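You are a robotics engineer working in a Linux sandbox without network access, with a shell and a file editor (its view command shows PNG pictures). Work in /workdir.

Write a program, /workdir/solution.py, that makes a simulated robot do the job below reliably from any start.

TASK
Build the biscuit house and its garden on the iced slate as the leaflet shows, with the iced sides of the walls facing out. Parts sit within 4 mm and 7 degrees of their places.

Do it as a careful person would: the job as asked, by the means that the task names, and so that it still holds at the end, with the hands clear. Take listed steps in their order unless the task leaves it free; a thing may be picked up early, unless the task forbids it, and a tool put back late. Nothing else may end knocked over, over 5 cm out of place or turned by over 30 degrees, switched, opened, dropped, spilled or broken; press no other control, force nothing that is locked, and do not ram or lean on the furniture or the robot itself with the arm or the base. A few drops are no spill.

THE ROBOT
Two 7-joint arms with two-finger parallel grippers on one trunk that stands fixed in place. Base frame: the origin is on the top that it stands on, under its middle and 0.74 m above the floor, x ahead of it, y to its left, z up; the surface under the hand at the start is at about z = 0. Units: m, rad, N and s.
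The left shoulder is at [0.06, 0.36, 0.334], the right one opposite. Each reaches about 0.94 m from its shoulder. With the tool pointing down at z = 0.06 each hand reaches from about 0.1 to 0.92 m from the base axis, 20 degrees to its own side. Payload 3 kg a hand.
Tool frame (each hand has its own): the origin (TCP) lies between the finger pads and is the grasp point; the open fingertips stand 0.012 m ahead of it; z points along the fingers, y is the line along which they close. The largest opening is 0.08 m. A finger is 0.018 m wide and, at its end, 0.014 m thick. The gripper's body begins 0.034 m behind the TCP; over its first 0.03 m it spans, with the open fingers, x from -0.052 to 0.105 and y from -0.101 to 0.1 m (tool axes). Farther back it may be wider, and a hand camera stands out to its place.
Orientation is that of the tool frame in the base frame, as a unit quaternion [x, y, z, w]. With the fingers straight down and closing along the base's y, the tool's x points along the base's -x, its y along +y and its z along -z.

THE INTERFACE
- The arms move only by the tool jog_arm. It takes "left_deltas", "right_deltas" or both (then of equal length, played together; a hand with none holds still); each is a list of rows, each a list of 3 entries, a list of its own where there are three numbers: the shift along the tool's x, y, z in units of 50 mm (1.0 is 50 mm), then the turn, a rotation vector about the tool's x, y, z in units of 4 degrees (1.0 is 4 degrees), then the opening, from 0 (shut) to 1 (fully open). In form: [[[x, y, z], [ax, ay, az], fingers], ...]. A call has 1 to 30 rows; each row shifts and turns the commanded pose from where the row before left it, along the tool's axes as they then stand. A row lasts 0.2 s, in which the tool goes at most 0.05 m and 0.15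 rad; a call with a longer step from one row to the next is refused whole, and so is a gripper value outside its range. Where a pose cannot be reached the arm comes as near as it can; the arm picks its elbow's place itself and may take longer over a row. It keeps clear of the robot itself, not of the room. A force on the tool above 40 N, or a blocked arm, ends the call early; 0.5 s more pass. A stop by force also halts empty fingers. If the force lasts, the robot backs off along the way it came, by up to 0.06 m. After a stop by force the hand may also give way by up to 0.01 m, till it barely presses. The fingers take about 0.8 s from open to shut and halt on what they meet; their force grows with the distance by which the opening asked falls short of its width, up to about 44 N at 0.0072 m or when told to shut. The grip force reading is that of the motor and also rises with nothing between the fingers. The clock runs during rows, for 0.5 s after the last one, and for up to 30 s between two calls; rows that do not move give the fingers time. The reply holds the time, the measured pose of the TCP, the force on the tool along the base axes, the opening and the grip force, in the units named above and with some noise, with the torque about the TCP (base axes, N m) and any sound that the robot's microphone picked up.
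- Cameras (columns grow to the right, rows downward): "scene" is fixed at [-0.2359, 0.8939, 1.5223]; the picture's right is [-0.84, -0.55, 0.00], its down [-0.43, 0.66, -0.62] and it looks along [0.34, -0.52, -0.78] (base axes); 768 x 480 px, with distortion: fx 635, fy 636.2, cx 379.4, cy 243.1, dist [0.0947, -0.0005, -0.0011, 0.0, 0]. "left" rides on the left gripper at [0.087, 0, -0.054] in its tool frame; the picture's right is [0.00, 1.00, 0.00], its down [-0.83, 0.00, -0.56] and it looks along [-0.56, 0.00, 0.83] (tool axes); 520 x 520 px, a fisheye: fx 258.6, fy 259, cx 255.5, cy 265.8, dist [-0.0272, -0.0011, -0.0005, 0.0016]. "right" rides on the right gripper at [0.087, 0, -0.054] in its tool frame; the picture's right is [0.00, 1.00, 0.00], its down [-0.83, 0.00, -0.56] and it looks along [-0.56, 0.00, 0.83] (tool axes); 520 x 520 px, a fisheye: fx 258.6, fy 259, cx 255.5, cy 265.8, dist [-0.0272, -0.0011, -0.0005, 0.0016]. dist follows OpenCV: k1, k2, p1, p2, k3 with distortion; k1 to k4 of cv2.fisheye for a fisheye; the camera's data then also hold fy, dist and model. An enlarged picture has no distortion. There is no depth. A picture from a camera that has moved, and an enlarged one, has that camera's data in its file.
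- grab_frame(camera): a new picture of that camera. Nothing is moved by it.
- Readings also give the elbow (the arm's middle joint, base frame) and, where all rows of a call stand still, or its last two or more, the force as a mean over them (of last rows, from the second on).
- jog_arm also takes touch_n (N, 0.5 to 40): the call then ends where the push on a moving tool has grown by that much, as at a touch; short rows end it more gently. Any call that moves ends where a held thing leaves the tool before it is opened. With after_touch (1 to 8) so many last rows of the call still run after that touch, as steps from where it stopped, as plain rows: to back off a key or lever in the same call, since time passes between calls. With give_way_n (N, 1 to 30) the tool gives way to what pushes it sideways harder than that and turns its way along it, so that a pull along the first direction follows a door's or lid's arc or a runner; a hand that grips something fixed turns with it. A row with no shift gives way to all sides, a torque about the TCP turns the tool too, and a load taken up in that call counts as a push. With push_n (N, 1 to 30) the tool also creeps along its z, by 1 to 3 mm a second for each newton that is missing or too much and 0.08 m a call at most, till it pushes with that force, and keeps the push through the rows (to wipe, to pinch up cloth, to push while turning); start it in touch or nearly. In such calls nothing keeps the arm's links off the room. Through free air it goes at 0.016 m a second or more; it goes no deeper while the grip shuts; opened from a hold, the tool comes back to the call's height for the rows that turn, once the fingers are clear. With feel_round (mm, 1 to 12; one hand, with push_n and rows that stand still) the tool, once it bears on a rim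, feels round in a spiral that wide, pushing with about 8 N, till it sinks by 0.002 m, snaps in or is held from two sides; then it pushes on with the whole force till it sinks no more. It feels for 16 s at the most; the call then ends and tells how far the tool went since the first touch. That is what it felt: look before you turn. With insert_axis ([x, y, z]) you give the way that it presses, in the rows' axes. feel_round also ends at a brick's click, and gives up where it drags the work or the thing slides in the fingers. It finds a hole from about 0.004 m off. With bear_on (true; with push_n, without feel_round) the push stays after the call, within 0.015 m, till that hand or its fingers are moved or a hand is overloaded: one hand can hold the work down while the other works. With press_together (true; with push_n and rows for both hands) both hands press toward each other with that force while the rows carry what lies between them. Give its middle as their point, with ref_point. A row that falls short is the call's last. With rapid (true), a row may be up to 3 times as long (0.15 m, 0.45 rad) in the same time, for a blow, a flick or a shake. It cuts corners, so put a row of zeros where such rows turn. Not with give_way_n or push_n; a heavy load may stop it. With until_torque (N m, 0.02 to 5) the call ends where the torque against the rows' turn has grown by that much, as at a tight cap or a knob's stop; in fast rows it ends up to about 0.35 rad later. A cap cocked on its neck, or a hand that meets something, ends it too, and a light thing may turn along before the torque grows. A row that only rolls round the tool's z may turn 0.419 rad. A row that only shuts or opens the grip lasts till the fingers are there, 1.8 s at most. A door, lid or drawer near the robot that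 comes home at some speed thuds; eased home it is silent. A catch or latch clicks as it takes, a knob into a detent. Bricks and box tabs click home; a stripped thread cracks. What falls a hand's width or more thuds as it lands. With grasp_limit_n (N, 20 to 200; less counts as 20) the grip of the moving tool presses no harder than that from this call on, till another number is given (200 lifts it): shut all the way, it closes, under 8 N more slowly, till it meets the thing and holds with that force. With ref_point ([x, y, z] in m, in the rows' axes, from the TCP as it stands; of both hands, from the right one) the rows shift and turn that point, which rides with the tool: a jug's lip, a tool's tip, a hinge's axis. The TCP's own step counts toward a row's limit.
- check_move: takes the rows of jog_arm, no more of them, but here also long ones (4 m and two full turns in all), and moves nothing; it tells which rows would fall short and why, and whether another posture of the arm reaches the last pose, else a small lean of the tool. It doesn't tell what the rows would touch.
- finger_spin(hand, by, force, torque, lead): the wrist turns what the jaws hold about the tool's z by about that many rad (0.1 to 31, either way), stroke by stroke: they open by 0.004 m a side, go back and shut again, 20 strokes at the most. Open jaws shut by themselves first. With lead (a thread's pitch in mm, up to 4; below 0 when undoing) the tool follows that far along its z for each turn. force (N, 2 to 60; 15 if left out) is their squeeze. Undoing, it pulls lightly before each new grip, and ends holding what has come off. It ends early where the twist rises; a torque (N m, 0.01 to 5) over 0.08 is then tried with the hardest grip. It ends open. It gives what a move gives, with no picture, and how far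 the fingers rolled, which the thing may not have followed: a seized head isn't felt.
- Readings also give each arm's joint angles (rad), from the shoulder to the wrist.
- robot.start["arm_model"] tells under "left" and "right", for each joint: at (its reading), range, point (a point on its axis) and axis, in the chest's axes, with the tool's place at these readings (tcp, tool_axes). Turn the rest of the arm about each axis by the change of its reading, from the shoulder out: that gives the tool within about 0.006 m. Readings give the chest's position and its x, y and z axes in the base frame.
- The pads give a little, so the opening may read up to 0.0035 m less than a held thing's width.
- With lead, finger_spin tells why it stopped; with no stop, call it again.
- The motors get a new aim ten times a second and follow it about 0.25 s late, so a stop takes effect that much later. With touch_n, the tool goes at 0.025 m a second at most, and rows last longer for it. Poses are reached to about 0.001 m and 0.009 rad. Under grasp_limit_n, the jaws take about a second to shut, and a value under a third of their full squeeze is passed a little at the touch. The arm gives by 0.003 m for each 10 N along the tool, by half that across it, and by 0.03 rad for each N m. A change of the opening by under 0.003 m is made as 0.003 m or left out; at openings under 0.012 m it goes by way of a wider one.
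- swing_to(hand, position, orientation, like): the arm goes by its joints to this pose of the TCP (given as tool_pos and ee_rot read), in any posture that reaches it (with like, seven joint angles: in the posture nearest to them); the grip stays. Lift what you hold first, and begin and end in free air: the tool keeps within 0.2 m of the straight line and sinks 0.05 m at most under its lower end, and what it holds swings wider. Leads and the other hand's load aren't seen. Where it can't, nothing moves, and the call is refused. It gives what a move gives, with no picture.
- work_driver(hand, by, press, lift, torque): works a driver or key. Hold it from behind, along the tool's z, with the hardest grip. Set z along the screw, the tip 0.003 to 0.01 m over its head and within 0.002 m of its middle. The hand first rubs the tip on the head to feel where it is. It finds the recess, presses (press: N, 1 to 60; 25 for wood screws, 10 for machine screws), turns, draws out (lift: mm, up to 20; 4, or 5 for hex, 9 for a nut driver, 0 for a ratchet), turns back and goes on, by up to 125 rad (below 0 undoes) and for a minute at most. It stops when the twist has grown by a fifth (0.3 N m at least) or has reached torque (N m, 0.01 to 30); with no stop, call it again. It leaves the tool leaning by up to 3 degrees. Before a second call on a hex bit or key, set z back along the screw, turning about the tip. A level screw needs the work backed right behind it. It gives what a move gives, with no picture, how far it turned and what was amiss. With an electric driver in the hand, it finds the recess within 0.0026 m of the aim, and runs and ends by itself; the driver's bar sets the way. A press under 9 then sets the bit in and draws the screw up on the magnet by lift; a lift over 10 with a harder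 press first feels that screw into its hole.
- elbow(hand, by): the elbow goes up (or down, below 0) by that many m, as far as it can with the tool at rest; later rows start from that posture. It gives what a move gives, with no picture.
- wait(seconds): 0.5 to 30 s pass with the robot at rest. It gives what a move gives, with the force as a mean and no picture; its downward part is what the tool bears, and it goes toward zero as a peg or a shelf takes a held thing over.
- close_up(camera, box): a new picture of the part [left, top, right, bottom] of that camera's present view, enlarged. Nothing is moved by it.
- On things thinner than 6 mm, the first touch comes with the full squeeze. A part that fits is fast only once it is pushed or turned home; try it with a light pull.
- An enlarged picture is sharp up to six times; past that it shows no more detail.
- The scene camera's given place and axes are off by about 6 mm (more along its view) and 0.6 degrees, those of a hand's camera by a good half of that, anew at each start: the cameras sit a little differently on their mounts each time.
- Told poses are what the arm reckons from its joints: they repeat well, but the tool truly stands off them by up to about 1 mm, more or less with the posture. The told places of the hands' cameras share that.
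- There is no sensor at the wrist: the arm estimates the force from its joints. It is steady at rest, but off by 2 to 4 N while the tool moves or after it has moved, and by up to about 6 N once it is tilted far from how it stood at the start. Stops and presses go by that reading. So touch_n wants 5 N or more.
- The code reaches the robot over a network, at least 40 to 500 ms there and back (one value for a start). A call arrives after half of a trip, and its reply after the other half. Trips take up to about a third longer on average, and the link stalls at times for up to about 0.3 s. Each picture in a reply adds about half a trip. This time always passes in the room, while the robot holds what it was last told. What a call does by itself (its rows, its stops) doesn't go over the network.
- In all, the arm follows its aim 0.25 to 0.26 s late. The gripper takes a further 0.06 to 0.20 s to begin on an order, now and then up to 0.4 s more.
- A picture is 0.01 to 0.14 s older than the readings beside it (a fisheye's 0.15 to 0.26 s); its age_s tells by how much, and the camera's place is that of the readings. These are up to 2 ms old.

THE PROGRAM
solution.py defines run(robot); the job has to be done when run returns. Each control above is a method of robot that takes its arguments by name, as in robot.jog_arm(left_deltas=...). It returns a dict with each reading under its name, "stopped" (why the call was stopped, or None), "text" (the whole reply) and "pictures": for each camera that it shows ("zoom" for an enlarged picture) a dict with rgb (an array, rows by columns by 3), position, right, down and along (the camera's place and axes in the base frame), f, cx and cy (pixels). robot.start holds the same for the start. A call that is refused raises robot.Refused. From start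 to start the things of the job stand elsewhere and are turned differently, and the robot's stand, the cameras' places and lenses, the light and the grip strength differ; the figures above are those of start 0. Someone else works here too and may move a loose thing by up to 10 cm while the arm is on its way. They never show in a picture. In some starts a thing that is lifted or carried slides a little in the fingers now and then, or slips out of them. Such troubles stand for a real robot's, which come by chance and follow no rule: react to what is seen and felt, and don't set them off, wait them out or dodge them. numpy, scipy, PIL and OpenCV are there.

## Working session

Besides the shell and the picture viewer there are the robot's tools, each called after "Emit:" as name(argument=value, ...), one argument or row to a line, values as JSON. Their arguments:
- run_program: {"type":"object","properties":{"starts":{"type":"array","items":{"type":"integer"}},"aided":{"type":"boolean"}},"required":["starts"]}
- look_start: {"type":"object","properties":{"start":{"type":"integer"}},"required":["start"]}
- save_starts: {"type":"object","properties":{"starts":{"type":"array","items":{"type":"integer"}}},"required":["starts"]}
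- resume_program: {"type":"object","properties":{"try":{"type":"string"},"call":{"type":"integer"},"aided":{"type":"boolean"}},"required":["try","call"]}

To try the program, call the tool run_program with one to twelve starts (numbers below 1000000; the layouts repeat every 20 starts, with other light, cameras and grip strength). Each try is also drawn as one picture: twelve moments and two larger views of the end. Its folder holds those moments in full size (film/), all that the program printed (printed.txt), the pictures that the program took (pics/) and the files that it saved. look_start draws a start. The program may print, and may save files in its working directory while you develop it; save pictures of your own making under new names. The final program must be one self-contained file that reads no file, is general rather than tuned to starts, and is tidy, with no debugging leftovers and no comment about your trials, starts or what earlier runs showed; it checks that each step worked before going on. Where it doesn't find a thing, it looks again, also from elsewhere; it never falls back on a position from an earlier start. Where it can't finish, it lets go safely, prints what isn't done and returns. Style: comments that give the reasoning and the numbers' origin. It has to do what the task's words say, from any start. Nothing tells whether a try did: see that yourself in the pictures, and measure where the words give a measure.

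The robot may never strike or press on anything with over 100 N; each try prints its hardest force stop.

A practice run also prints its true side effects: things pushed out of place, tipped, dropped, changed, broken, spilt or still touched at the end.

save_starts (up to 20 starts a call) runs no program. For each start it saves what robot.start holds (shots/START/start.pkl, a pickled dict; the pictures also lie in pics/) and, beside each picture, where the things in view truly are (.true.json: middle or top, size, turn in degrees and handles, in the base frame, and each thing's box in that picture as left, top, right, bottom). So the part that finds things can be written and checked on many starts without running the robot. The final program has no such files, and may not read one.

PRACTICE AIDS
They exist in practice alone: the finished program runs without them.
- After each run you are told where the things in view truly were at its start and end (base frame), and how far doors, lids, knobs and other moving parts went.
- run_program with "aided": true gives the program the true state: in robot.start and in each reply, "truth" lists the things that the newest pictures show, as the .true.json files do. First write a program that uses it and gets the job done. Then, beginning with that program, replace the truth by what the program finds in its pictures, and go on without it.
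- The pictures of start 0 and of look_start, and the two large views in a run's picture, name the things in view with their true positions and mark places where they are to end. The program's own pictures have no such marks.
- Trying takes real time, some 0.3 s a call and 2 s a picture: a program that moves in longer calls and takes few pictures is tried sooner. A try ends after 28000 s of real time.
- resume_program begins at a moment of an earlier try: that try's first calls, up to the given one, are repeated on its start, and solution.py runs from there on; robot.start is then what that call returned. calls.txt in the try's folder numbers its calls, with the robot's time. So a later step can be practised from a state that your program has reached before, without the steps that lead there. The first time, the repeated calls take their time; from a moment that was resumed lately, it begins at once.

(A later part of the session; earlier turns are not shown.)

```bash
cd /workdir; wc -l src/*.py; cat src/k_building.py
```

```text
   107 src/a_head.py
   357 src/b_shapes.py
   132 src/c_kin.py
   142 src/d_view.py
   170 src/e_arm.py
   212 src/f_slate.py
   444 src/g_parts.py
   184 src/h_paths.py
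   310 src/i_grasps.py
   319 src/j_looking.py
   481 src/k_building.py
  2858 total

# ---------------------------------------------------------------- building

TOLERANCE = 0.0032, radians(5.5)    # the task's 4 mm and 7 degrees, less what measuring may be off by
SEATED = 0.003, radians(4)          # a part is let go only this near the end of its way
MENDABLE = 0.008, radians(31)       # a part this near its place is set right without lifting it out
# After a jam the aim is varied by about half the play of a groove, along the slate's axes.
RETRIES = [(0, 0), (0, 0), (0.0007, 0.0007), (-0.0007, -0.0007)]
AWKWARD = 4.5       # the cost of a plan with several clearances near their least
SPARE_MOVES = 24    # for staging, mending and mishaps; more than a good run ever needs


class Builder:
    def __init__(self, robot):
        by_hand = {}
        for hand in HANDS:
            by_hand[hand] = Arm(hand, robot, by_hand)
        self.arms = list(by_hand.values())
        self.scene = Scene(self.arms)
        self.pilot = Pilot(self.scene)
        self.lookout = Lookout(self.arms, self.pilot)
        self.steps = leaflet()
        self.places = [place for step in self.steps for place in step]
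        self.mishaps = Trouble, robot.Refused
        self.taken_from = None      # for the part in a hand: the arm's postures, its pose and the grasp then
        self.pinched_at = []        # where the fingers have closed since they last let go of something
        self.must_review = self.must_survey = False

    def holder(self):
        return next((arm for arm in self.arms if arm.load), None)

    def prepare(self):
        views = [view for arm in self.arms for view in self.lookout.calibrate(arm)]
        self.lookout.survey(self.places, views)
        self.scene.remember(views)

    def open_places(self):
        """Those of the first step that is not yet done."""
        return next(filter(None, ([place for place in step if not place.is_done] for step in self.steps)), [])

    def build(self):
        """Fills the places in their order. What is built is measured again after a step of several
        parts and before any mending; after a mishap the other parts are looked for anew, too."""
        impasses = 0
        for _ in range(len(self.places) + SPARE_MOVES):
            try:
                views = self.review() if self.must_review else []
                empty = [place for place in self.places if not place.part]
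                if self.must_survey and empty and not self.holder():
                    self.lookout.survey(empty, views + self.lookout.all_bench_views(-25 * impasses))
                    self.must_survey = False
                if not (places := self.open_places()):
                    return
                place = min(places, key=lambda place: place.is_deferred)
                self.fill(place)
                impasses = 0
                if place.part and (not place.is_done or places == [place] and places not in self.steps):
                    self.must_review = True
            except self.mishaps as mishap:
                note("TROUBLE", mishap)
                impasses += isinstance(mishap, Impasse)
                if impasses == 3:
                    raise
                print("Looking again: %s." % mishap)
                self.must_review = self.must_survey = True

    def errors(self, part, place):
        return deviation(part.kind, part.pose, self.scene.slate @ place.pose)

    def plan(self, part, way, failures=(), options=None):
        holder = self.holder()
        return plan_move(self.scene, [holder] if holder else self.arms, part, self.scene.slate @ way, failures, options,
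                         held=holder and (holder.grasp, holder.gap))

    def best_plan(self, parts, place):
        """The plan for one of these parts to reach the place, by one hand or else by two, and that part.
        Without a plan, it gives the part that has fallen, if any."""
        plans = [(plan, part) for part in parts if (plan := self.plan(part, place.way, place.failures))]
        if plans:
            return min(plans, key=lambda choice: choice[0].cost)
        part = min(parts, key=lambda part: part.pose[2, 2])
        if self.holder() or part.is_upright or part.kind not in PANELS:
            return None, part
        return plan_handover(self.scene, self.arms, part, self.scene.slate @ place.way, place.failures), part

    def fill(self, place):
        """Makes one move towards filling this place."""
        holder = self.holder()
        parts = [holder.load] if holder else [part for part in self.scene.parts if not part.place]
        parts = [part for part in parts if part.kind is place.kind]
        if holder and (place.part or not parts or len(place.failures) % 2 == 0):
            return self.put_back()      # a second failure calls for a new grasp
        if place.part:
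            return self.mend(place.part, place)
        if not parts:
            raise Impasse("no %s was found" % place.kind.name)
        for part in parts:
            if not holder and is_within(self.errors(part, place), MENDABLE):
                return self.judge(part, place)
        plan, part = self.best_plan(parts, place)
        if holder:
            return self.deliver(plan, place) if plan else self.put_back()
        if not (plan or place.is_deferred) and any(other.kind is not place.kind for other in self.open_places()):
            place.is_deferred = True        # taking the step's other parts away may make room
            return
        if (not plan or plan.cost > AWKWARD + 2 * bool(plan.sequel)) and self.ease(part, place, plan):
            return
        if not plan:
            raise Impasse("no grasp suits the %s" % place.kind.name)
        note("PLAN", part.kind.name, plan.arm.hand, round(plan.cost, 2), show(plan.grasp))
        if self.grip(plan, part):
            self.deliver(self.hand_over(plan, place) if plan.sequel else plan, place)

    def deliver(self, plan, place):
        place.failures.append((plan.arm, plan.grasp))       # it counts as one until it has worked
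        self.carry(plan)
        self.put(plan, place, place.way)
        place.failures.pop()

    def hand_over(self, offer, place):
        """Passes the fallen biscuit that one hand has just gripped to the other hand; gives that one's plan."""
        giver, taker, part = offer.arm, offer.arm.other, offer.arm.load
        note("OFFER", part.kind.name, giver.hand, round(offer.cost, 2), show(offer.grasp), show(offer.sequel.grasp))
        place.failures.append((giver, offer.grasp))
        self.carry(offer)
        self.lookout.gauge_aloft(giver)
        if part.kind is WALL and part.pose[2, 1] > 0 and self.lookout.is_upside_down(giver):
            (postures, pose, grasp), flip = self.taken_from, turned(WALL, np.eye(4), pi * Y)
            giver.grasp, self.taken_from = flip @ giver.grasp, (postures, pose @ flip, flip @ grasp)
        offer = plan_handover(self.scene, self.arms, part, self.scene.slate @ place.way, ())
        taker.set_fingers(TAKING_GAP)
        if not (offer and self.pilot.visit(giver, offer.putting) and self.pilot.go(taker, offer.sequel.taking[0])):
            raise Trouble("the hands can't meet")
        plan, away = offer.sequel, shift(z=-STAND_OFF)
        note("TAKE", round(offer.cost, 2), show(offer.grasp), show(plan.grasp))
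        for distance in (0.03, 0.0):
            taker.rest()
            tool = self.lookout.offered(giver)[0] @ plan.grasp
            taker.move(tool @ shift(z=-0.025), tool @ shift(z=-distance), pace=SLOW, guard=GUARD)
        if apart(taker.pose, tool)[0] < 0.004:
            taker.pinch([0])
        note(" took", taker.gap, show(inv(tool) @ taker.pose))
        if not 0.002 < taker.gap < plan.width + 0.004:
            taker.set_fingers(TAKING_GAP)
            taker.move(taker.pose @ away, pace=SLOW)
            raise Trouble("the other hand did not get hold of the %s" % part.kind.name)
        giver.load, taker.load, taker.hold = None, part, (taker.gap, taker.squeeze)
        taker.grasp, self.taken_from = plan.grasp, (plan.putting, self.scene.slate @ place.pose, plan.grasp)
        giver.set_fingers(offer.opening)
        for arm in (giver, taker):
            arm.move(arm.pose @ shift(z=-0.02), pace=SLOW)
            arm.move(arm.pose @ shift(z=0.02) @ away)
        place.failures.pop()
        return plan

    def mend(self, part, place):
        """Takes a part that sits a little off, lifts it by 2 mm and sets it right."""
        way = [raised(place.pose, 0.002)] * 2 + [place.pose]
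        plan = self.plan(part, way)
        note("MEND", part.kind.name, np.round(self.errors(part, place), 4), plan and (plan.arm.hand, round(plan.cost, 2), show(plan.grasp)))
        place.mendings += 1 if plan else 2
        if not plan:
            self.judge(part, place)
        elif self.grip(plan, part):
            self.put(plan, place, way)

    def ease(self, part, place, awkward_plan):
        """Prepares a part that no grasp brings to its place, or only an awkward one: it is set down
        elsewhere, a neighbour is taken out of the way, or it is shoved into the open. Tells whether
        one of these was tried."""
        scene, seat = self.scene, (self.scene.slate @ place.pose)[:3, 3]

        def is_easier():
            plan = self.best_plan([part], place)[0]
            return plan and (not awkward_plan or plan.cost < awkward_plan.cost - 1)

        if part.kind is STICK and abs(part.pose[2, 2]) < 0.1:       # either end may be its top
            scene.lay(part, turned(STICK, part.pose, pi * X))
            if is_easier():
                return True
        if part.kind is ROLL and self.draw_out(part, is_easier) or not awkward_plan and self.stage(part, is_easier):
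            return True
        neighbours = sorted((p for p in scene.parts if p.kind.is_loose and not p.place and p is not part
                             and min(norm(p.middle - part.middle), norm(p.middle - seat)) < 0.15 + part.kind.radius),
                            key=lambda p: norm(p.middle - part.middle))
        for neighbour in neighbours:
            scene.parts.remove(neighbour)
            is_in_the_way = is_easier()
            scene.parts.append(neighbour)
            if is_in_the_way and self.stage(neighbour, is_easier):
                return True
        place.shoves += 1
        if (part.kind in STARS or part.pose[2, 2] < 0.9) and place.shoves <= (3 if awkward_plan else 7) \
                and self.shove(part):
            return True
        # It may take more than one neighbour to make room.
        return not awkward_plan and any(self.stage(p, lambda: norm(p.middle - part.middle) > 0.2)
                                        for p in neighbours if norm(p.middle - part.middle) < 0.19)

    def stage(self, part, is_helpful):
        """Moves a part to a free spot, upright or lying, if there is one where that helps."""
        scene, kind, start, flat = self.scene, part.kind, part.pose, lying_flat(part)
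        points = apply(flat, kind.mesh.points)
        lying = shift(*-points.mean(0)[:2], -points[:, 2].min()) @ flat
        stances = [np.eye(4)] * (kind.is_loose or kind in (ROOF, ROLL))
        stances += [turn(a * Z) @ lying for a in around(8) if (kind.is_round or kind in PANELS) and start[2, 2] < 0.9]
        solids = scene.solids(without=part) + scene.columns
        options = sorted(((grasp, width, cost) for grasp, width, cost in any_grasps(part)
                          if np.isfinite(crowding([start @ grasp], width + 0.006, solids))), key=lambda option: option[2])
        for spot, stance in itertools.product(scene.free_spots(part)[:4] if options else [], stances):
            stop = shift(*spot) @ stance
            way = [inv(scene.slate) @ raised(stop, height) for height in (0.015, 0.006, 0.001)]
            plan = self.plan(part, way, options=options[:80] if kind in PANELS else None)
            scene.lay(part, stop)
            helps, part.pose = plan and plan.cost < AWKWARD + 2 * (kind in PANELS) and is_helpful(), start
            if helps:
                note("STAGE", kind.name, plan.arm.hand, round(plan.cost, 2), np.round(spot, 3), show(plan.grasp))
                if self.grip(plan, part):
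                    self.lift(plan.arm)
                    self.set_down(plan.putting, plan.arm.kinematics.forward(plan.putting[-1])[0][0])
                return True
        return False

    def draw_out(self, part, is_helpful):
        """Draws the roll along its rests by an end, if that helps: a light pinch there would not carry it.
        Once past the farther rest, it tips down to the board by about 6 degrees."""
        scene, start = self.scene, part.pose
        is_on_rests = part.is_upright and start[2, 3] - scene.floor(part.middle) > ROLL.rest / 2
        for length in (0.055, -0.055, 0.032, -0.032):
            stop = shift(*length * level(yaw_of(start))) @ start
            way = [raised(pose, 0.001) for pose in (start, blend(start, stop, 0.5), stop)]
            plan = plan_move(scene, self.arms, part, way, options=grasps(part, roll_grips(math.copysign(0.055, length))))
            tipped = turn(is_on_rests * np.sign(length * (abs(length) - ROLL_RESTS)) * radians(6) * Y)
            scene.lay(part, stop @ tipped)
            helps, part.pose = plan and is_helpful(), start
            if helps:
                note("DRAW", plan.arm.hand, round(plan.cost, 2), length, show(plan.grasp))
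                if self.grip(plan, part):
                    arm = plan.arm
                    arm.move(*(pose @ inv(start) @ arm.pose for pose in way), pace=SLOW, guard=2 * GUARD)
                    scene.lay(part, raised(arm.pose @ inv(arm.grasp), -0.002) @ tipped)
                    scene.parts.append(part)
                    self.let_go(arm, plan.opening)
                return True
        return False

    def shove(self, part):
        """Moves a part into the open with a fingertip; tells whether there was a way to try that."""
        plan, step = plan_shove(self.scene, self.arms, part)
        if not plan:
            return False
        note("SHOVE", part.kind.name, plan.arm.hand, round(plan.cost, 2), step.round(3), show(part.pose @ plan.grasp), plan.opening)
        arm, planned, middle = plan.arm, part.pose @ plan.grasp, part.middle
        is_on_top = not plan.width
        self.approach(plan, part, raised(planned, APPROACH))
        tool = shift(*part.middle - middle) @ planned
        self.descend(arm, raised(tool, 0.008 * is_on_top), part)
        if is_on_top:
            arm.move(raised(tool, -0.004), pace=CREEP, guard=GUARD)
            note(" touch", show(inv(shift(*tool[:3, 3])) @ shift(*arm.pose[:3, 3])))
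            tool = raised(arm.pose, -0.0012)        # about 5 N, by the arm's give
        arm.move(tool, shift(*step) @ tool, pace=SLOW, guard=GUARD * (3 if is_on_top else 1))
        part.pose = shift(*arm.pose[:2, 3] - tool[:2, 3]) @ part.pose
        arm.move(shift(*0.01 * Z - 0.003 * unit(step)) @ arm.pose, pace=SLOW)
        arm.move(raised(arm.pose, APPROACH))
        self.must_review = self.must_survey = True
        return True

    def approach(self, plan, part, tool, pinches=()):
        """Brings the hand to this pose over the part, and measures the part from there."""
        is_there = self.pilot.visit(plan.arm, plan.taking)
        if is_there and pinches:
            plan.arm.set_exactly(pinches[-1] + round(plan.opening - pinches[-1], 3))
        else:
            plan.arm.opening = plan.opening
        if not (is_there and (plan.arm.move(tool) or plan.arm.move(tool, pace=SLOW, guard=GUARD))):
            self.scene.dead_ends.append((plan.arm, tool))
            raise Trouble("the way to the %s is blocked" % part.kind.name)
        if not self.lookout.confirm(plan.arm, part):
            raise Trouble("the %s is no longer where it was seen" % part.kind.name)

    def descend(self, arm, tool, part):
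        """The last of the way to a part. The force reading may jump by itself, but not twice at one spot."""
        if not any(arm.move(tool, pace=SLOW, guard=GUARD) or apart(arm.pose, tool)[0] < 0.002 for _ in range(2)):
            self.scene.dead_ends.append((arm, tool))
            arm.move(backed_off(arm.pose, APPROACH))
            raise Trouble("the hand met something on its way to the %s" % part.kind.name)

    def grip(self, plan, part):
        """Closes the fingers on the part. Gives False if it lies so differently that the plan is void."""
        arm, planned, name = plan.arm, part.pose, part.kind.name
        # Each pinch that has left the part lying here makes the next one deeper.
        deeper = 0.0003 * sum(norm(spot - part.middle) < 0.005 for spot in self.pinched_at)
        pinches = [plan.width - short - deeper for short in part.kind.pinches]
        self.approach(plan, part, backed_off(part.pose @ plan.grasp, APPROACH), pinches)
        tool = part.pose @ plan.grasp
        if part.kind in (STICK, SNOWMAN) and part.is_upright:       # its own turn doesn't matter
            tool = shift(*part.pose[:3, 3] - planned[:3, 3]) @ planned @ plan.grasp
        solids = self.scene.solids(without=part).grown(-0.001)      # measuring again shifts it by about that
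        if not is_within(apart(tool, planned @ plan.grasp), (0.006, radians(8))) \
                or np.isinf(crowding([tool], arm.opening, solids, part.solids)):
            return False
        arm.move(backed_off(tool, 0.025))
        arm.settle(backed_off(tool, 0.025), 0.0007)
        self.descend(arm, tool, part)
        arm.pinch(pinches or [0])
        note(" grip", round(arm.gap, 4), plan.width, show(inv(tool) @ arm.pose))
        if not 0.8 * plan.width - 0.003 < arm.gap < plan.width + 0.004:
            self.let_go(arm, plan.opening)
            raise Trouble("the fingers did not get hold of the %s" % name)
        arm.load, arm.grasp, arm.hold = part, inv(part.pose) @ arm.pose, (arm.gap, arm.squeeze)
        self.taken_from = plan.taking, part.pose, arm.grasp
        self.pinched_at.append(part.middle)
        self.scene.parts.remove(part)
        if part.place:
            part.place.part, part.place = None, None
        return True

    def lift(self, arm):
        """Draws the part slowly out of its rack, and takes it up to the top of the hand's way down."""
        top = arm.kinematics.forward(self.taken_from[0][0])[0][0]
        if arm.pose[2, 3] < top[2, 3] - 0.025:
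            arm.move(raised(arm.pose, 0.02), pace=SLOW)
            arm.move(raised(arm.pose, top[2, 3] - arm.pose[2, 3]))

    def carry(self, plan):
        self.lift(plan.arm)
        if not self.pilot.visit(plan.arm, plan.putting):
            raise Trouble("the way to the slate is blocked")

    def let_go(self, arm, opening):
        arm.load, self.pinched_at = None, []
        arm.set_fingers(max(opening, 0.016))
        arm.move(backed_off(arm.pose, 0.025), pace=SLOW)
        arm.move(backed_off(arm.pose, APPROACH - 0.025))

    def put_back(self):
        """Returns the part in the hand to where it was taken. The hand finds its old pose more exactly
        than a picture tells the grasp, so that only counts where the part has clearly slid."""
        postures, pose, grasp = self.taken_from
        if not is_within(apart(grasp, self.holder().grasp), (0.004, radians(4))):
            grasp = self.holder().grasp
        self.set_down(postures, raised(pose @ grasp, 0.001))

    def set_down(self, postures, tool):
        """Sets the part in the hand down on the bench, or into its rack, at this pose of the tool."""
        arm = self.holder()
        part = arm.load
        note("SET DOWN", part.kind.name)
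        if not self.pilot.visit(arm, postures):
            raise Trouble("the way to the bench is blocked")
        arm.move(raised(tool, min(0.09, arm.pose[2, 3] - tool[2, 3])))
        if arm.move(raised(tool, 0.025), pace=SLOW, guard=GUARD):
            arm.settle(raised(tool, 0.025))
        if not arm.move(tool, pace=CREEP, guard=GUARD) and not part.kind.is_loose:
            arm.feel_in()
        self.scene.lay(part, arm.pose @ inv(arm.grasp))
        self.scene.parts.append(part)
        self.let_go(arm, arm.gap + 2 * RELEASE_ROOM + 0.002)

    def put(self, plan, place, way):
        """Lowers the part in the hand along this way, lets it go at its end and looks at it there."""
        arm, part, scene = plan.arm, plan.arm.load, self.scene
        kind = part.kind
        planned = arm.kinematics.forward(plan.putting[-1])[0][0]

        def tool_at(pose):
            return min((scene.slate @ pose @ turn(angle * Z) @ arm.grasp for angle in kind.turns),
                       key=lambda tool: apart(tool, planned)[1])

        def is_at(pose, limits):
            return is_within(apart(arm.pose, tool_at(pose)), limits)

        def bring(*poses, pace=SLOW):
            """A part that sits far otherwise than planned would take the hand among the other things."""
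            if not is_within(apart(tool_at(end), planned), (0.025, radians(20))) \
                    or np.isinf(crowding([backed_off(tool_at(end), 0.002)], arm.gap + 0.002, scene.solids())):
                raise Trouble("the %s has shifted in the fingers" % kind.name)
            return arm.move(*map(tool_at, poses), pace=pace, guard=None if pace == FAST else GUARD)

        *upper, hover, mouth, end = way
        self.lookout.post_watcher(arm, Part(kind, scene.slate @ place.pose), np.r_[[arm.joints], plan.putting])
        self.lookout.gauge(arm, is_known=False)
        if arm.pose[2, 3] > tool_at(way[0])[2, 3] + 0.02 and not bring(raised(way[0], 0.015), pace=FAST):
            raise Trouble("the way down to the slate is blocked")
        for pose in upper:
            bring(pose)
        for offset in RETRIES:
            for _ in range(3):
                bring(hover)
                views = self.lookout.gauge(arm)
                if is_at(hover, (0.002, radians(2))):
                    break
            aim = shift(*offset) @ self.stick_offset(place, views)
            bring(aim @ mouth)
            arm.settle(tool_at(aim @ mouth))
            bring(aim @ blend(mouth, end, min(1, 0.010 / apart(mouth, end)[0])), end, pace=CREEP)
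            if place.is_slot and arm.pose[2, 3] > tool_at(end)[2, 3] + 0.003:
                arm.feel_in()
            self.lookout.gauge(arm)
            note(" seated", kind.name, show(inv(tool_at(end) @ inv(arm.grasp)) @ part.pose))
            if is_within(deviation(kind, part.pose, scene.slate @ end), SEATED):
                break
            arm.move(raised(arm.pose, mouth[2, 3] - (inv(scene.slate) @ part.pose)[2, 3]), pace=SLOW)
        else:
            raise Trouble("the %s does not go into its place" % kind.name)
        if not place.is_slot and not is_at(end, (0.001, radians(1.5))):
            arm.move(tool_at(end), pace=CREEP, guard=GUARD)
        part.pose = scene.slate @ place.pose @ inv(end) @ inv(scene.slate) @ arm.pose @ inv(arm.grasp)
        scene.parts.append(part)
        self.let_go(arm, arm.gap + 2 * RELEASE_ROOM + 0.002)
        if not self.lookout.inspect(arm, part, place):
            raise Trouble("the %s did not stay in its place" % kind.name)
        self.judge(part, place)

    def stick_offset(self, place, views):
        """For a part of the tree: how far the stick's top leans off the socket, in the slate's frame."""
        stick = self.scene.trunk()
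        if not (stick and place.is_in_tree):
            return np.eye(4)
        solids = self.scene.part_solids(stick) + self.holder().load.solids + SLATE_SOLIDS.at(self.scene.slate)
        upright = self.scene.slate @ shift(*SOCKET, SEAT)
        # Its height is left free: in a single view, an error in that would pass for a lean.
        pose, agreed = refine(STICK, upright, views, [0.0003, 0.0003, 0.003, 0.012, 0.012, 1e-6], solids,
                              frame=upright @ shift(z=0.006))
        keep("stick", STICK, pose, views, solids)
        top = apply(inv(upright) @ pose, (STICK_TOP - SEAT) * Z)
        note(" stick", round(agreed, 2), (1000 * top).round(1))
        return shift(*top[:2])

    def judge(self, part, place):
        """Counts a place as done if its part sits well, or if it sits near and mending has been tried enough."""
        errors = self.errors(part, place)
        place.part, part.place = (part, place) if is_within(errors, MENDABLE) else (None, None)
        place.is_done = is_within(errors, MENDABLE if place.mendings > 1 else TOLERANCE)
        note(" JUDGE", part.kind.name, show(inv(self.scene.slate @ place.pose) @ part.pose), np.round(errors, 4), place.is_done)

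    def review(self):
        """Measures all that is built from several sides, and opens the places again where it is amiss.
        Walls under a roof and the lower parts of the tree can't be seen, but they can't have been
        moved either. Gives the views."""
        if self.holder():
            self.pilot.go(self.holder(), PARKING[0])
        views = self.lookout.slate_views()
        built = [place for place in self.places if place.part]
        for i, place in enumerate(built):
            if any(p.is_in_tree and place.is_in_tree or (p.kind, place.kind) == (ROOF, WALL) for p in built[i + 1:]):
                continue
            if self.lookout.remeasure(place.part, place, views):
                self.judge(place.part, place)
            else:
                self.scene.parts.remove(place.part)
                place.part, place.is_done, self.must_survey = None, False, True
        self.must_review = False
        return views

    def finish(self):
        """Lets go of what is still held, takes the hands away and tells what is amiss."""
        try:
            if self.holder():
                self.put_back()
            for arm in self.arms:
                self.pilot.go(arm, PARKING[0])
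        except self.mishaps as mishap:
            print("While clearing away: %s." % mishap)
        for place in self.places:
            if not place.part:
                print("Not done: the %s is not in its place." % place.kind.name)
            elif not is_within(errors := self.errors(place.part, place), TOLERANCE):
                print("In doubt: the %s seems %.1f mm and %.0f degrees off."
                      % (place.kind.name, 1000 * errors[0], math.degrees(errors[1])))


def run(robot):
    builder = Builder(robot)
    try:
        builder.prepare()
        builder.build()
    except builder.mishaps as mishap:
        print("Stopped: %s." % mishap)
    builder.finish()
```

```bash
cd /workdir; cat src/i_grasps.py
```

```text
# ---------------------------------------------------------------- choosing a grasp

APPROACH = 0.06         # the hand looks at a part from so far above its grasp
FINGER_ROOMS = (0.005, 0.0), (0.003, 1.0)   # between an open pad and the part on the way to it, and its cost
RELEASE_ROOM = 0.004    # the same, after letting go
# A hand that takes a part from the other comes from so far away, so wide open, and no nearer to it than this.
STAND_OFF, TAKING_GAP, HAND_ROOM = 0.08, 0.03, 0.018


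def backed_off(tool, distance):
    """The tool lifted as steeply as it can be without moving along the line on which it closes."""
    return shift(*distance * unit(Z - tool[2, 1] * tool[:3, 1])) @ tool


def fingertip_depth(tool):
    """How far the lowest corner of a fingertip lies under the middle of the pads."""
    return -(PAD_END - PAD_MIDDLE) * tool[2, 2] + 0.009 * abs(tool[2, 0])


def slant_cost(tool):
    return 0.75 * math.acos(np.clip(-tool[2, 2], -1, 1)) ** 2 + 0.5 * tool[2, 1] ** 2


def grasps(part, grips):
    """The tool's poses in the part's frame, each with the width there and a cost for its slant."""
    kind, lies = part.kind, part.pose[2, 2] < 0.7
    floor = apply(part.pose, kind.mesh.points)[:, 2].min()
    for frame, width, cost in grips:
        for lean in np.radians(np.arange(-110, 120, 10)) if lies else kind.leans:
            pads = part.pose @ frame @ tool_down(0, lean)
            if not lies:    # a slanting fingertip reaches lower by its corner, so the grasp moves up
                pads = backed_off(pads, fingertip_depth(tool_down(0, lean)) - (PAD_END - PAD_MIDDLE))
            if pads[2, 2] < -0.5 and abs(pads[2, 1]) < 0.6:
                # The fingertips stay 2 mm off the floor. Beside a step they reach only 3 mm past the grip.
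                least, most = max(0, floor + 0.002 - pads[2, 3] + fingertip_depth(pads)), fingertip_depth(pads) - 0.003
                for extra, rise in enumerate([least, most] if lies and most > least else [least]):
                    yield (inv(part.pose) @ backed_off(pads, rise) @ shift(z=-PAD_MIDDLE), width,
                           cost + extra + slant_cost(pads))


def rim_grasps(part):
    """The same for a wall or gable that has fallen: by its faces at any edge, or from over a face by
    two edges. There the tool may be tilted, and reaches 3 to 10 mm down the edges."""
    kind, frames, leans = part.kind, [], np.radians([0, -7, 7, -15, 15, -30, 30, -45, 45])
    corners = kind.mesh.faces[1] * [1, 0, 1]
    for a, b in zip(corners, np.roll(corners, -1, 0)):
        for share, lean in itertools.product((0.25, 0.5, 0.75) if norm(b - a) > 0.03 else (), leans[[0, 3, 4, 5, 6]]):
            edge = shift(*a + share * (b - a)) @ turn(math.atan2(b[2] - a[2], a[0] - b[0]) * Y)
            frames.append((edge @ shift(z=-0.005), lean, 0.006, abs(share - 0.5)))
    # A gable is a wedge between its foot and its slope, which the pads hold at half that angle; failing
    # that, they take a hook, 2 mm off the slope. Only their inner edges bear, which an outward lean raises.
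    lines = ([(0.0, offset, False) for offset in (0.036, 0.022, 0.008)] if kind is WALL else
             [(ROOF_PITCH / 2, 0.032, False), (ROOF_PITCH / 2, 0.022, False), (ROOF_PITCH - pi / 2, 0.085, True)])
    for (wedge, offset, is_hook), end in itertools.product(lines, (1, -1)):
        line = turn(end * wedge * Y) @ shift(end * offset)
        x, _, z = apply(inv(line), kind.mesh.points).T
        low, high = np.percentile(z[np.abs(x) < 0.009], [0, 100])
        for tilt, lean, depth in itertools.product(leans[:5], leans[:3] if is_hook else leans, (0.010, 0.007, 0.0045, 0.003)):
            height = 0.003 + PAD_END - PAD_MIDDLE - depth - (high - low) / 2 * abs(tilt)
            frame = line @ shift(z=(low + high) / 2) @ turn((tilt - math.copysign(pi / 2, part.pose[2, 1])) * X)
            bite = depth - bool(wedge) * 0.018 * max(0.0, math.sin(end * lean))
            if 0.0029 < bite < 0.008:
                frames.append((frame @ shift(z=height), lean, high - low,
                               4 * abs(tilt) + 4 * shortfall(bite, 0.007) + is_hook))
    for (frame, lean, width, cost), heading in itertools.product(frames, around(2)):
        slant = turn(lean * Y) @ tool_down(heading)
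        grasp = frame @ raised(slant, fingertip_depth(slant) - (PAD_END - PAD_MIDDLE)) @ shift(z=-PAD_MIDDLE)
        if (part.pose @ grasp)[2, 2] < -0.6:
            yield grasp, width, cost + slant_cost(part.pose @ grasp) + abs(lean)


def any_grasps(part):
    return rim_grasps(part) if part.kind in PANELS and not part.is_upright else grasps(part, part.kind.grips)


def lying_flat(part):
    """The part's pose after its flat side, if it is a fallen panel, has been turned level."""
    normal = part.pose[:3, 1] * np.sign(part.pose[2, 1])
    tilt = unit(np.cross(normal, Z)) * math.acos(min(1.0, normal[2])) * (part.kind in PANELS)
    return turned(part.kind, part.pose, tilt @ part.pose[:3, :3])


def crowding(tools, gap, solids, own=Solids()):
    """What it costs to have the hand at these poses among the solids; infinite if it would touch.
    `own` is the part that lies between the fingers."""
    solids, cost = solids.near(tools[-1][:3, 3], 0.22), 0.0
    for skin, things, least, wanted in ((finger_skin(round(gap, 3)), solids, 0.001, 0.005),
                                        (BODY_SKIN, solids + own, 0.003, 0.015)):
        gaps = np.inf
        for tool in tools[::-1]:
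            gaps = np.minimum(gaps, things.distances(apply(tool, skin)).min(1) - least)
            if gaps.min() < 0:
                return np.inf
        cost += shortfall(gaps, wanted).sum()
    return cost


def column(scene, arm, tools, solids):
    """The cost and the postures for going down through these poses from above. It costs more where
    this arm has failed before, and on the other arm's side of the bench, since that one has to make way."""
    cost = max(0.0, -arm.side * tools[-1][1, 3] - 0.1) + sum(
        3 for failed, end in scene.dead_ends for tool in tools
        if failed is arm and is_within(apart(tool, end), (0.015, radians(18))))
    for extra, height in enumerate((TRAVEL_HEIGHT, LOW_TRAVEL_HEIGHT)):
        top = raised(tools[0], max(0.03, height - tools[0][2, 3]))
        chain = posture_chain(arm, [top] + tools, solids, arm.other.bodies(PARKING[-1]))
        if chain:
            return cost + chain[0] + 0.5 * extra, chain[1]
    return np.inf, None


class Plan:
    """Which arm takes a part how, and its postures, from the top down, at both ends of the move."""

    def __init__(self, arm, grasp, width, opening, taking, putting=None, sequel=None):
        self.arm, self.grasp, self.width, self.opening = arm, grasp, width, opening
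        self.taking, self.putting, self.cost = taking, putting, None
        self.sequel = sequel        # the other arm's plan, if the part is handed over


def cheapest(choices):
    """The best plan, or None. A choice is a cost with either a plan or further choices, whose costs
    add to it. The cheapest one is always followed up first, so most are never worked out."""
    heap, order = [(0.0, 0, choices)], itertools.count(1)
    while heap:
        cost, _, choice = heapq.heappop(heap)
        if isinstance(choice, Plan):
            choice.cost = cost
            return choice
        for extra, further in choice:
            if np.isfinite(extra):
                heapq.heappush(heap, (cost + extra, next(order), further))
    return None


def doubt(failures, arm, grasp):
    """An arm's grasp that has failed before is chosen less readily."""
    return sum(a is arm and is_within(apart(g, grasp), (0.006, radians(15))) for a, g in failures)


def holds(options):
    """Each grasp with each opening that the fingers may have on their way to it."""
    return ((cost + extra, (grasp, width, min(width + 2 * room, MAX_GAP)))
            for grasp, width, cost in options for room, extra in FINGER_ROOMS)


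def plan_move(scene, arms, part, way, failures=(), options=None, held=None):
    """The best plan to take the part and bring it along this way (in the base frame), or None.
    If it is `held` already (grasp and width), only the putting down is planned. With `options` for
    the grasp, the move doesn't turn the part."""
    strays = union(other.solids for other in scene.parts if other is not part and not other.place)
    if any(strays.distance(apply(pose, part.kind.skin)).min() < 0 for pose in way):
        return None
    solids, fixed, known = scene.solids(without=part) + scene.columns, scene.solids() + MAST, {}

    def once(function, *arguments, key):
        """Turning a round part at its place leads to the same poses again and again."""
        key = function, key[0], (key[1].round(4) + 0).tobytes()
        if key not in known:
            known[key] = function(*arguments)
        return known[key]

    def room_to_take(grasp, width, opening):
        taking = [backed_off(part.pose @ grasp, distance) for distance in (APPROACH, 0.025, 0)]
        yield crowding(taking[1:], opening, solids, part.solids), room_to_put(grasp, width, opening, taking[::2])

    def room_to_put(grasp, width, opening=None, taking=None):
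        for angle in [0.0] if options else part.kind.turns:
            putting = [pose @ turn(angle * Z) @ grasp for pose in way]
            cost = slant_cost(putting[-1]) + once(crowding, [backed_off(putting[-1], 0.025)] + putting[1:],
                                                  width + 2 * RELEASE_ROOM, solids, key=(None, putting[-1]))
            for arm in arms:
                yield (cost + doubt(failures, arm, grasp),
                       postures(arm, grasp, width, opening, taking, [putting[0], putting[-1]]))

    def postures(arm, grasp, width, opening, taking, putting):
        cost, first = once(column, scene, arm, taking, fixed, key=(arm, taking[-1])) if taking else (0.0, None)
        if np.isfinite(cost):
            extra, second = once(column, scene, arm, putting, fixed, key=(arm, putting[-1]))
            yield cost + extra, Plan(arm, grasp, width, opening, first, second)

    return cheapest(room_to_put(*held) if held else
                    ((cost, room_to_take(*hold)) for cost, hold in holds(options or grasps(part, part.kind.grips))))


def plan_handover(scene, arms, part, way, failures):
    """For a fallen wall or gable: the plan by which one hand picks it up (unless it has done so) and
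    offers it to the other, whose sequel brings it along this way. Or None."""
    kind, solids, fixed = part.kind, scene.solids(without=part) + scene.columns, scene.solids() + MAST
    sequels = [plan for grasp, width, _ in grasps(Part(kind, np.eye(4)), kind.grips) for arm in arms
               if not arm.load and (plan := plan_move(scene, [arm], part, way, held=(grasp, width)))]
    skins = np.array([apply(plan.grasp, np.r_[BODY_SKIN[::3], finger_skin(TAKING_GAP, 0.01)]) for plan in sequels])

    def room_to_take(grasp, width, opening):
        taking = [backed_off(part.pose @ grasp, distance) for distance in (APPROACH, 0.025, 0)]
        yield crowding(taking[1:], opening, solids, part.solids), partners((grasp, width, opening), taking[::2])

    def partners(hold, taking=None):
        gaps = (HAND_BODY + fingers(hold[2])).at(hold[0]).distance(skins).min(1) - HAND_ROOM
        costs = np.where(gaps > 0, 2 * shortfall(gaps, 0.02) + [plan.cost / 2 for plan in sequels], np.inf)
        for i in np.argsort(costs)[:4]:
            yield costs[i] + doubt(failures, sequels[i].arm.other, hold[0]), postures(hold, taking, sequels[i])

    def postures(hold, taking, sequel):
        giver = sequel.arm.other
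        cost, first = column(scene, giver, taking, fixed) if taking else (0.0, None)
        # The hands meet like a V, each with its wrist towards its own side.
        a, b, vee = hold[0][:3, 2], sequel.grasp[:3, 2], shift(*kind.middle)
        vee[:3, :3] = np.c_[unit(b - a), unit(np.cross(b, a)), -unit(a + b)]
        for x, y, yaw in itertools.product((0.36, 0.44), (0, -0.15, 0.15), np.radians([0, -30, 30, -60, 60])):
            pose = planar(x, y, TRAVEL_HEIGHT, giver.side * pi / 2 + yaw) @ inv(vee)
            yield (cost + abs(y) + abs(yaw)) / 2, meeting(Plan(giver, *hold, first), sequel, pose)

    def meeting(plan, sequel, pose):
        giver, taker, away = plan.arm, sequel.arm, shift(z=-STAND_OFF)
        offering = posture_chain(giver, [pose @ plan.grasp, pose @ plan.grasp @ away], fixed, taker.bodies(PARKING[-1]))
        taking = offering and posture_chain(taker, [pose @ sequel.grasp @ away, pose @ sequel.grasp], fixed,
                                            giver.bodies(offering[1][0]).beyond((pose @ plan.grasp)[:3, 3], 0.13))
        if taking and min(clearance(giver, offering[1], fixed).min(), clearance(taker, taking[1], fixed).min()) > 0.03:
            plan.putting = offering[1]
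            plan.sequel = Plan(taker, sequel.grasp, sequel.width, TAKING_GAP, taking[1], sequel.putting)
            yield (offering[0] + taking[0]) / 4, plan

    if not sequels:
        return None
    for arm in arms:
        if arm.load:
            return cheapest(partners((arm.grasp, arm.gap, arm.gap + 2 * RELEASE_ROOM)))
    # Only a hand whose palm is off the biscuit's middle leaves room for the other.
    return cheapest((cost, room_to_take(*hold)) for cost, hold in holds(rim_grasps(part))
                    if abs(apply(hold[0], -0.06 * Z)[0]) > 0.04 or hold[0][2, 2] > 0.5)


def plan_shove(scene, arms, part):
    """For a part that lies where no hand fits round it: a plan to move it into the open with a
    fingertip, and the shift. The fingertip pushes from behind, as deep as the plan's width says, or
    (width 0) draws a flat part by its top. The hand slants so that the rest of it stays clear."""
    others, fixed, radius = scene.solids(without=part), scene.solids() + MAST, part.kind.radius
    solids, points = (others + scene.columns).near(part.middle, 0.35), apply(part.pose, part.kind.mesh.points)
    low, tall = solids.above(points[:, 2].min() + 0.002), (others + MAST).above(0.06)
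    normal = part.pose[:3, 2] if part.kind in STARS else part.pose[:3, 1] * (part.kind in (*PANELS, FENCE))
    flat = Part(part.kind, lying_flat(part))
    options = [(grasp, width) for grasp, width, cost in any_grasps(flat) if cost < 1.8]
    if not options:
        return None, None
    hands = np.array([apply(flat.pose @ grasp, np.r_[COARSE_BODY_SKIN, finger_skin(round(width + 0.006, 3), 0.05)])
                      for grasp, width in options[::len(options) // 60 + 1]])
    slants = []     # each with its lowest corner at the origin; a square fingertip pushes straightest
    for heading, lean, tilt in itertools.product(around(24), (0, 15, 30, 40, 50), range(-40, 50, 10)):
        slant, gap = tool_down(heading, radians(lean)) @ turn(radians(tilt) * X), MAX_GAP * bool(tilt)
        corners = apply(slant, finger_skin(gap))
        lowest = corners[corners[:, 2].argmin()]
        slants.append((shift(*-lowest) @ slant, gap, corners - lowest, slant_cost(slant) + abs(math.sin(2 * heading)) / 3))

    def openness(step):
        """Beyond 0.2 from the arms' columns, 0.11 from other tall things and 0.03 from low ones, a hand is
        free. It counts most if some grasps would fit."""
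        over = part.middle + step + 0.06 * Z
        return (min(0.2, scene.columns.distance(over)) + min(0.11, tall.distance(over))
                + min(0.03, low.distance(points + step).min())
                + 0.2 * np.sqrt(np.mean(low.distance(hands + step).min(1) > 0.003)))

    def gain(step):
        gaps = np.array([low.distances(points + share * step).min(1) for share in np.linspace(0, 1, 12)])
        end = part.middle + step
        if (gaps < np.minimum(gaps[0], 0.002) - 0.001).any() or end[1] + 2 * radius > scene.left_edge:
            return 0.0
        return openness(step) - at_first - 0.3 * norm(step) - 0.04 * (scene.floor(end) < scene.floor(part.middle))

    def spots(step):
        forward = unit(step)
        along, aside = ((points - part.middle) @ axis for axis in (forward, np.cross(Z, forward)))
        for side in (0, 1, -1):
            # Pressed ahead of its middle, a part trails behind the fingertip instead of swerving.
            for ahead in (0.4, 0.6) if abs(normal[2]) > 0.95 else ():
                offset = apply(turn(0.8 * side * Z), ahead * min(along.max(), aside.max()) * forward)
                top = ((points - part.middle) @ normal).max() - offset @ normal / normal[2]
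                yield ahead + abs(side) / 2, touches(step, part.middle + offset + top * Z, 0)
            if (strip := np.abs(aside - 0.3 * side * radius) < 0.005).any():
                rear = points[strip & (along < along[strip].min() + 0.004)]
                for depth in (0.012, 0.006, 0.004):
                    spot = np.r_[rear[:, :2].mean(0), rear[:, 2].max()] - 0.007 * forward
                    yield 10 * norm(step) + abs(side) + shortfall(depth, 0.012), touches(step, spot, depth)

    def touches(step, spot, depth):
        frame = planar(*spot, math.atan2(step[1], step[0]))
        for slant, gap, corners, cost in slants if solids.distance(spot - depth * Z) > 0.001 else ():
            tip = corners[corners[:, 2] < depth + 0.0005]
            x, y, _ = tip[tip[:, 0] > tip[:, 0].max() - 0.001].mean(0) if depth else tip.mean(0)
            yield cost, room(frame @ shift(-x, -y, -depth) @ slant, step, depth, gap)

    def room(tool, step, depth, gap):
        tools = [raised(tool, APPROACH)] + [shift(*share * step) @ tool for share in np.linspace(0, 1, 8)]
        if solids.distance(apply(tool, COARSE_BODY_SKIN)).min() > 0.003 \
                and part.solids.distance(apply(tool, finger_skin(gap))).min() > (0.002 if depth else -0.002):
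            yield crowding(tools, gap, solids), postures(tools[:2] + tools[-1:], depth, gap)

    def postures(tools, depth, gap):
        for arm in arms:
            cost, chain = column(scene, arm, tools, fixed)
            yield cost, Plan(arm, inv(part.pose) @ tools[1], depth, gap, chain)

    at_first = openness(np.zeros(3))
    ways = [step for length in (0.03, 0.06, 0.10, 0.15)
            for step in sorted((length * level(heading) for heading in around(24)), key=gain)[-3:]]
    for step in sorted(ways, key=gain, reverse=True):
        if gain(step) > 0.005 and (plan := cheapest(spots(step))):
            return plan, step
    return None, None
```

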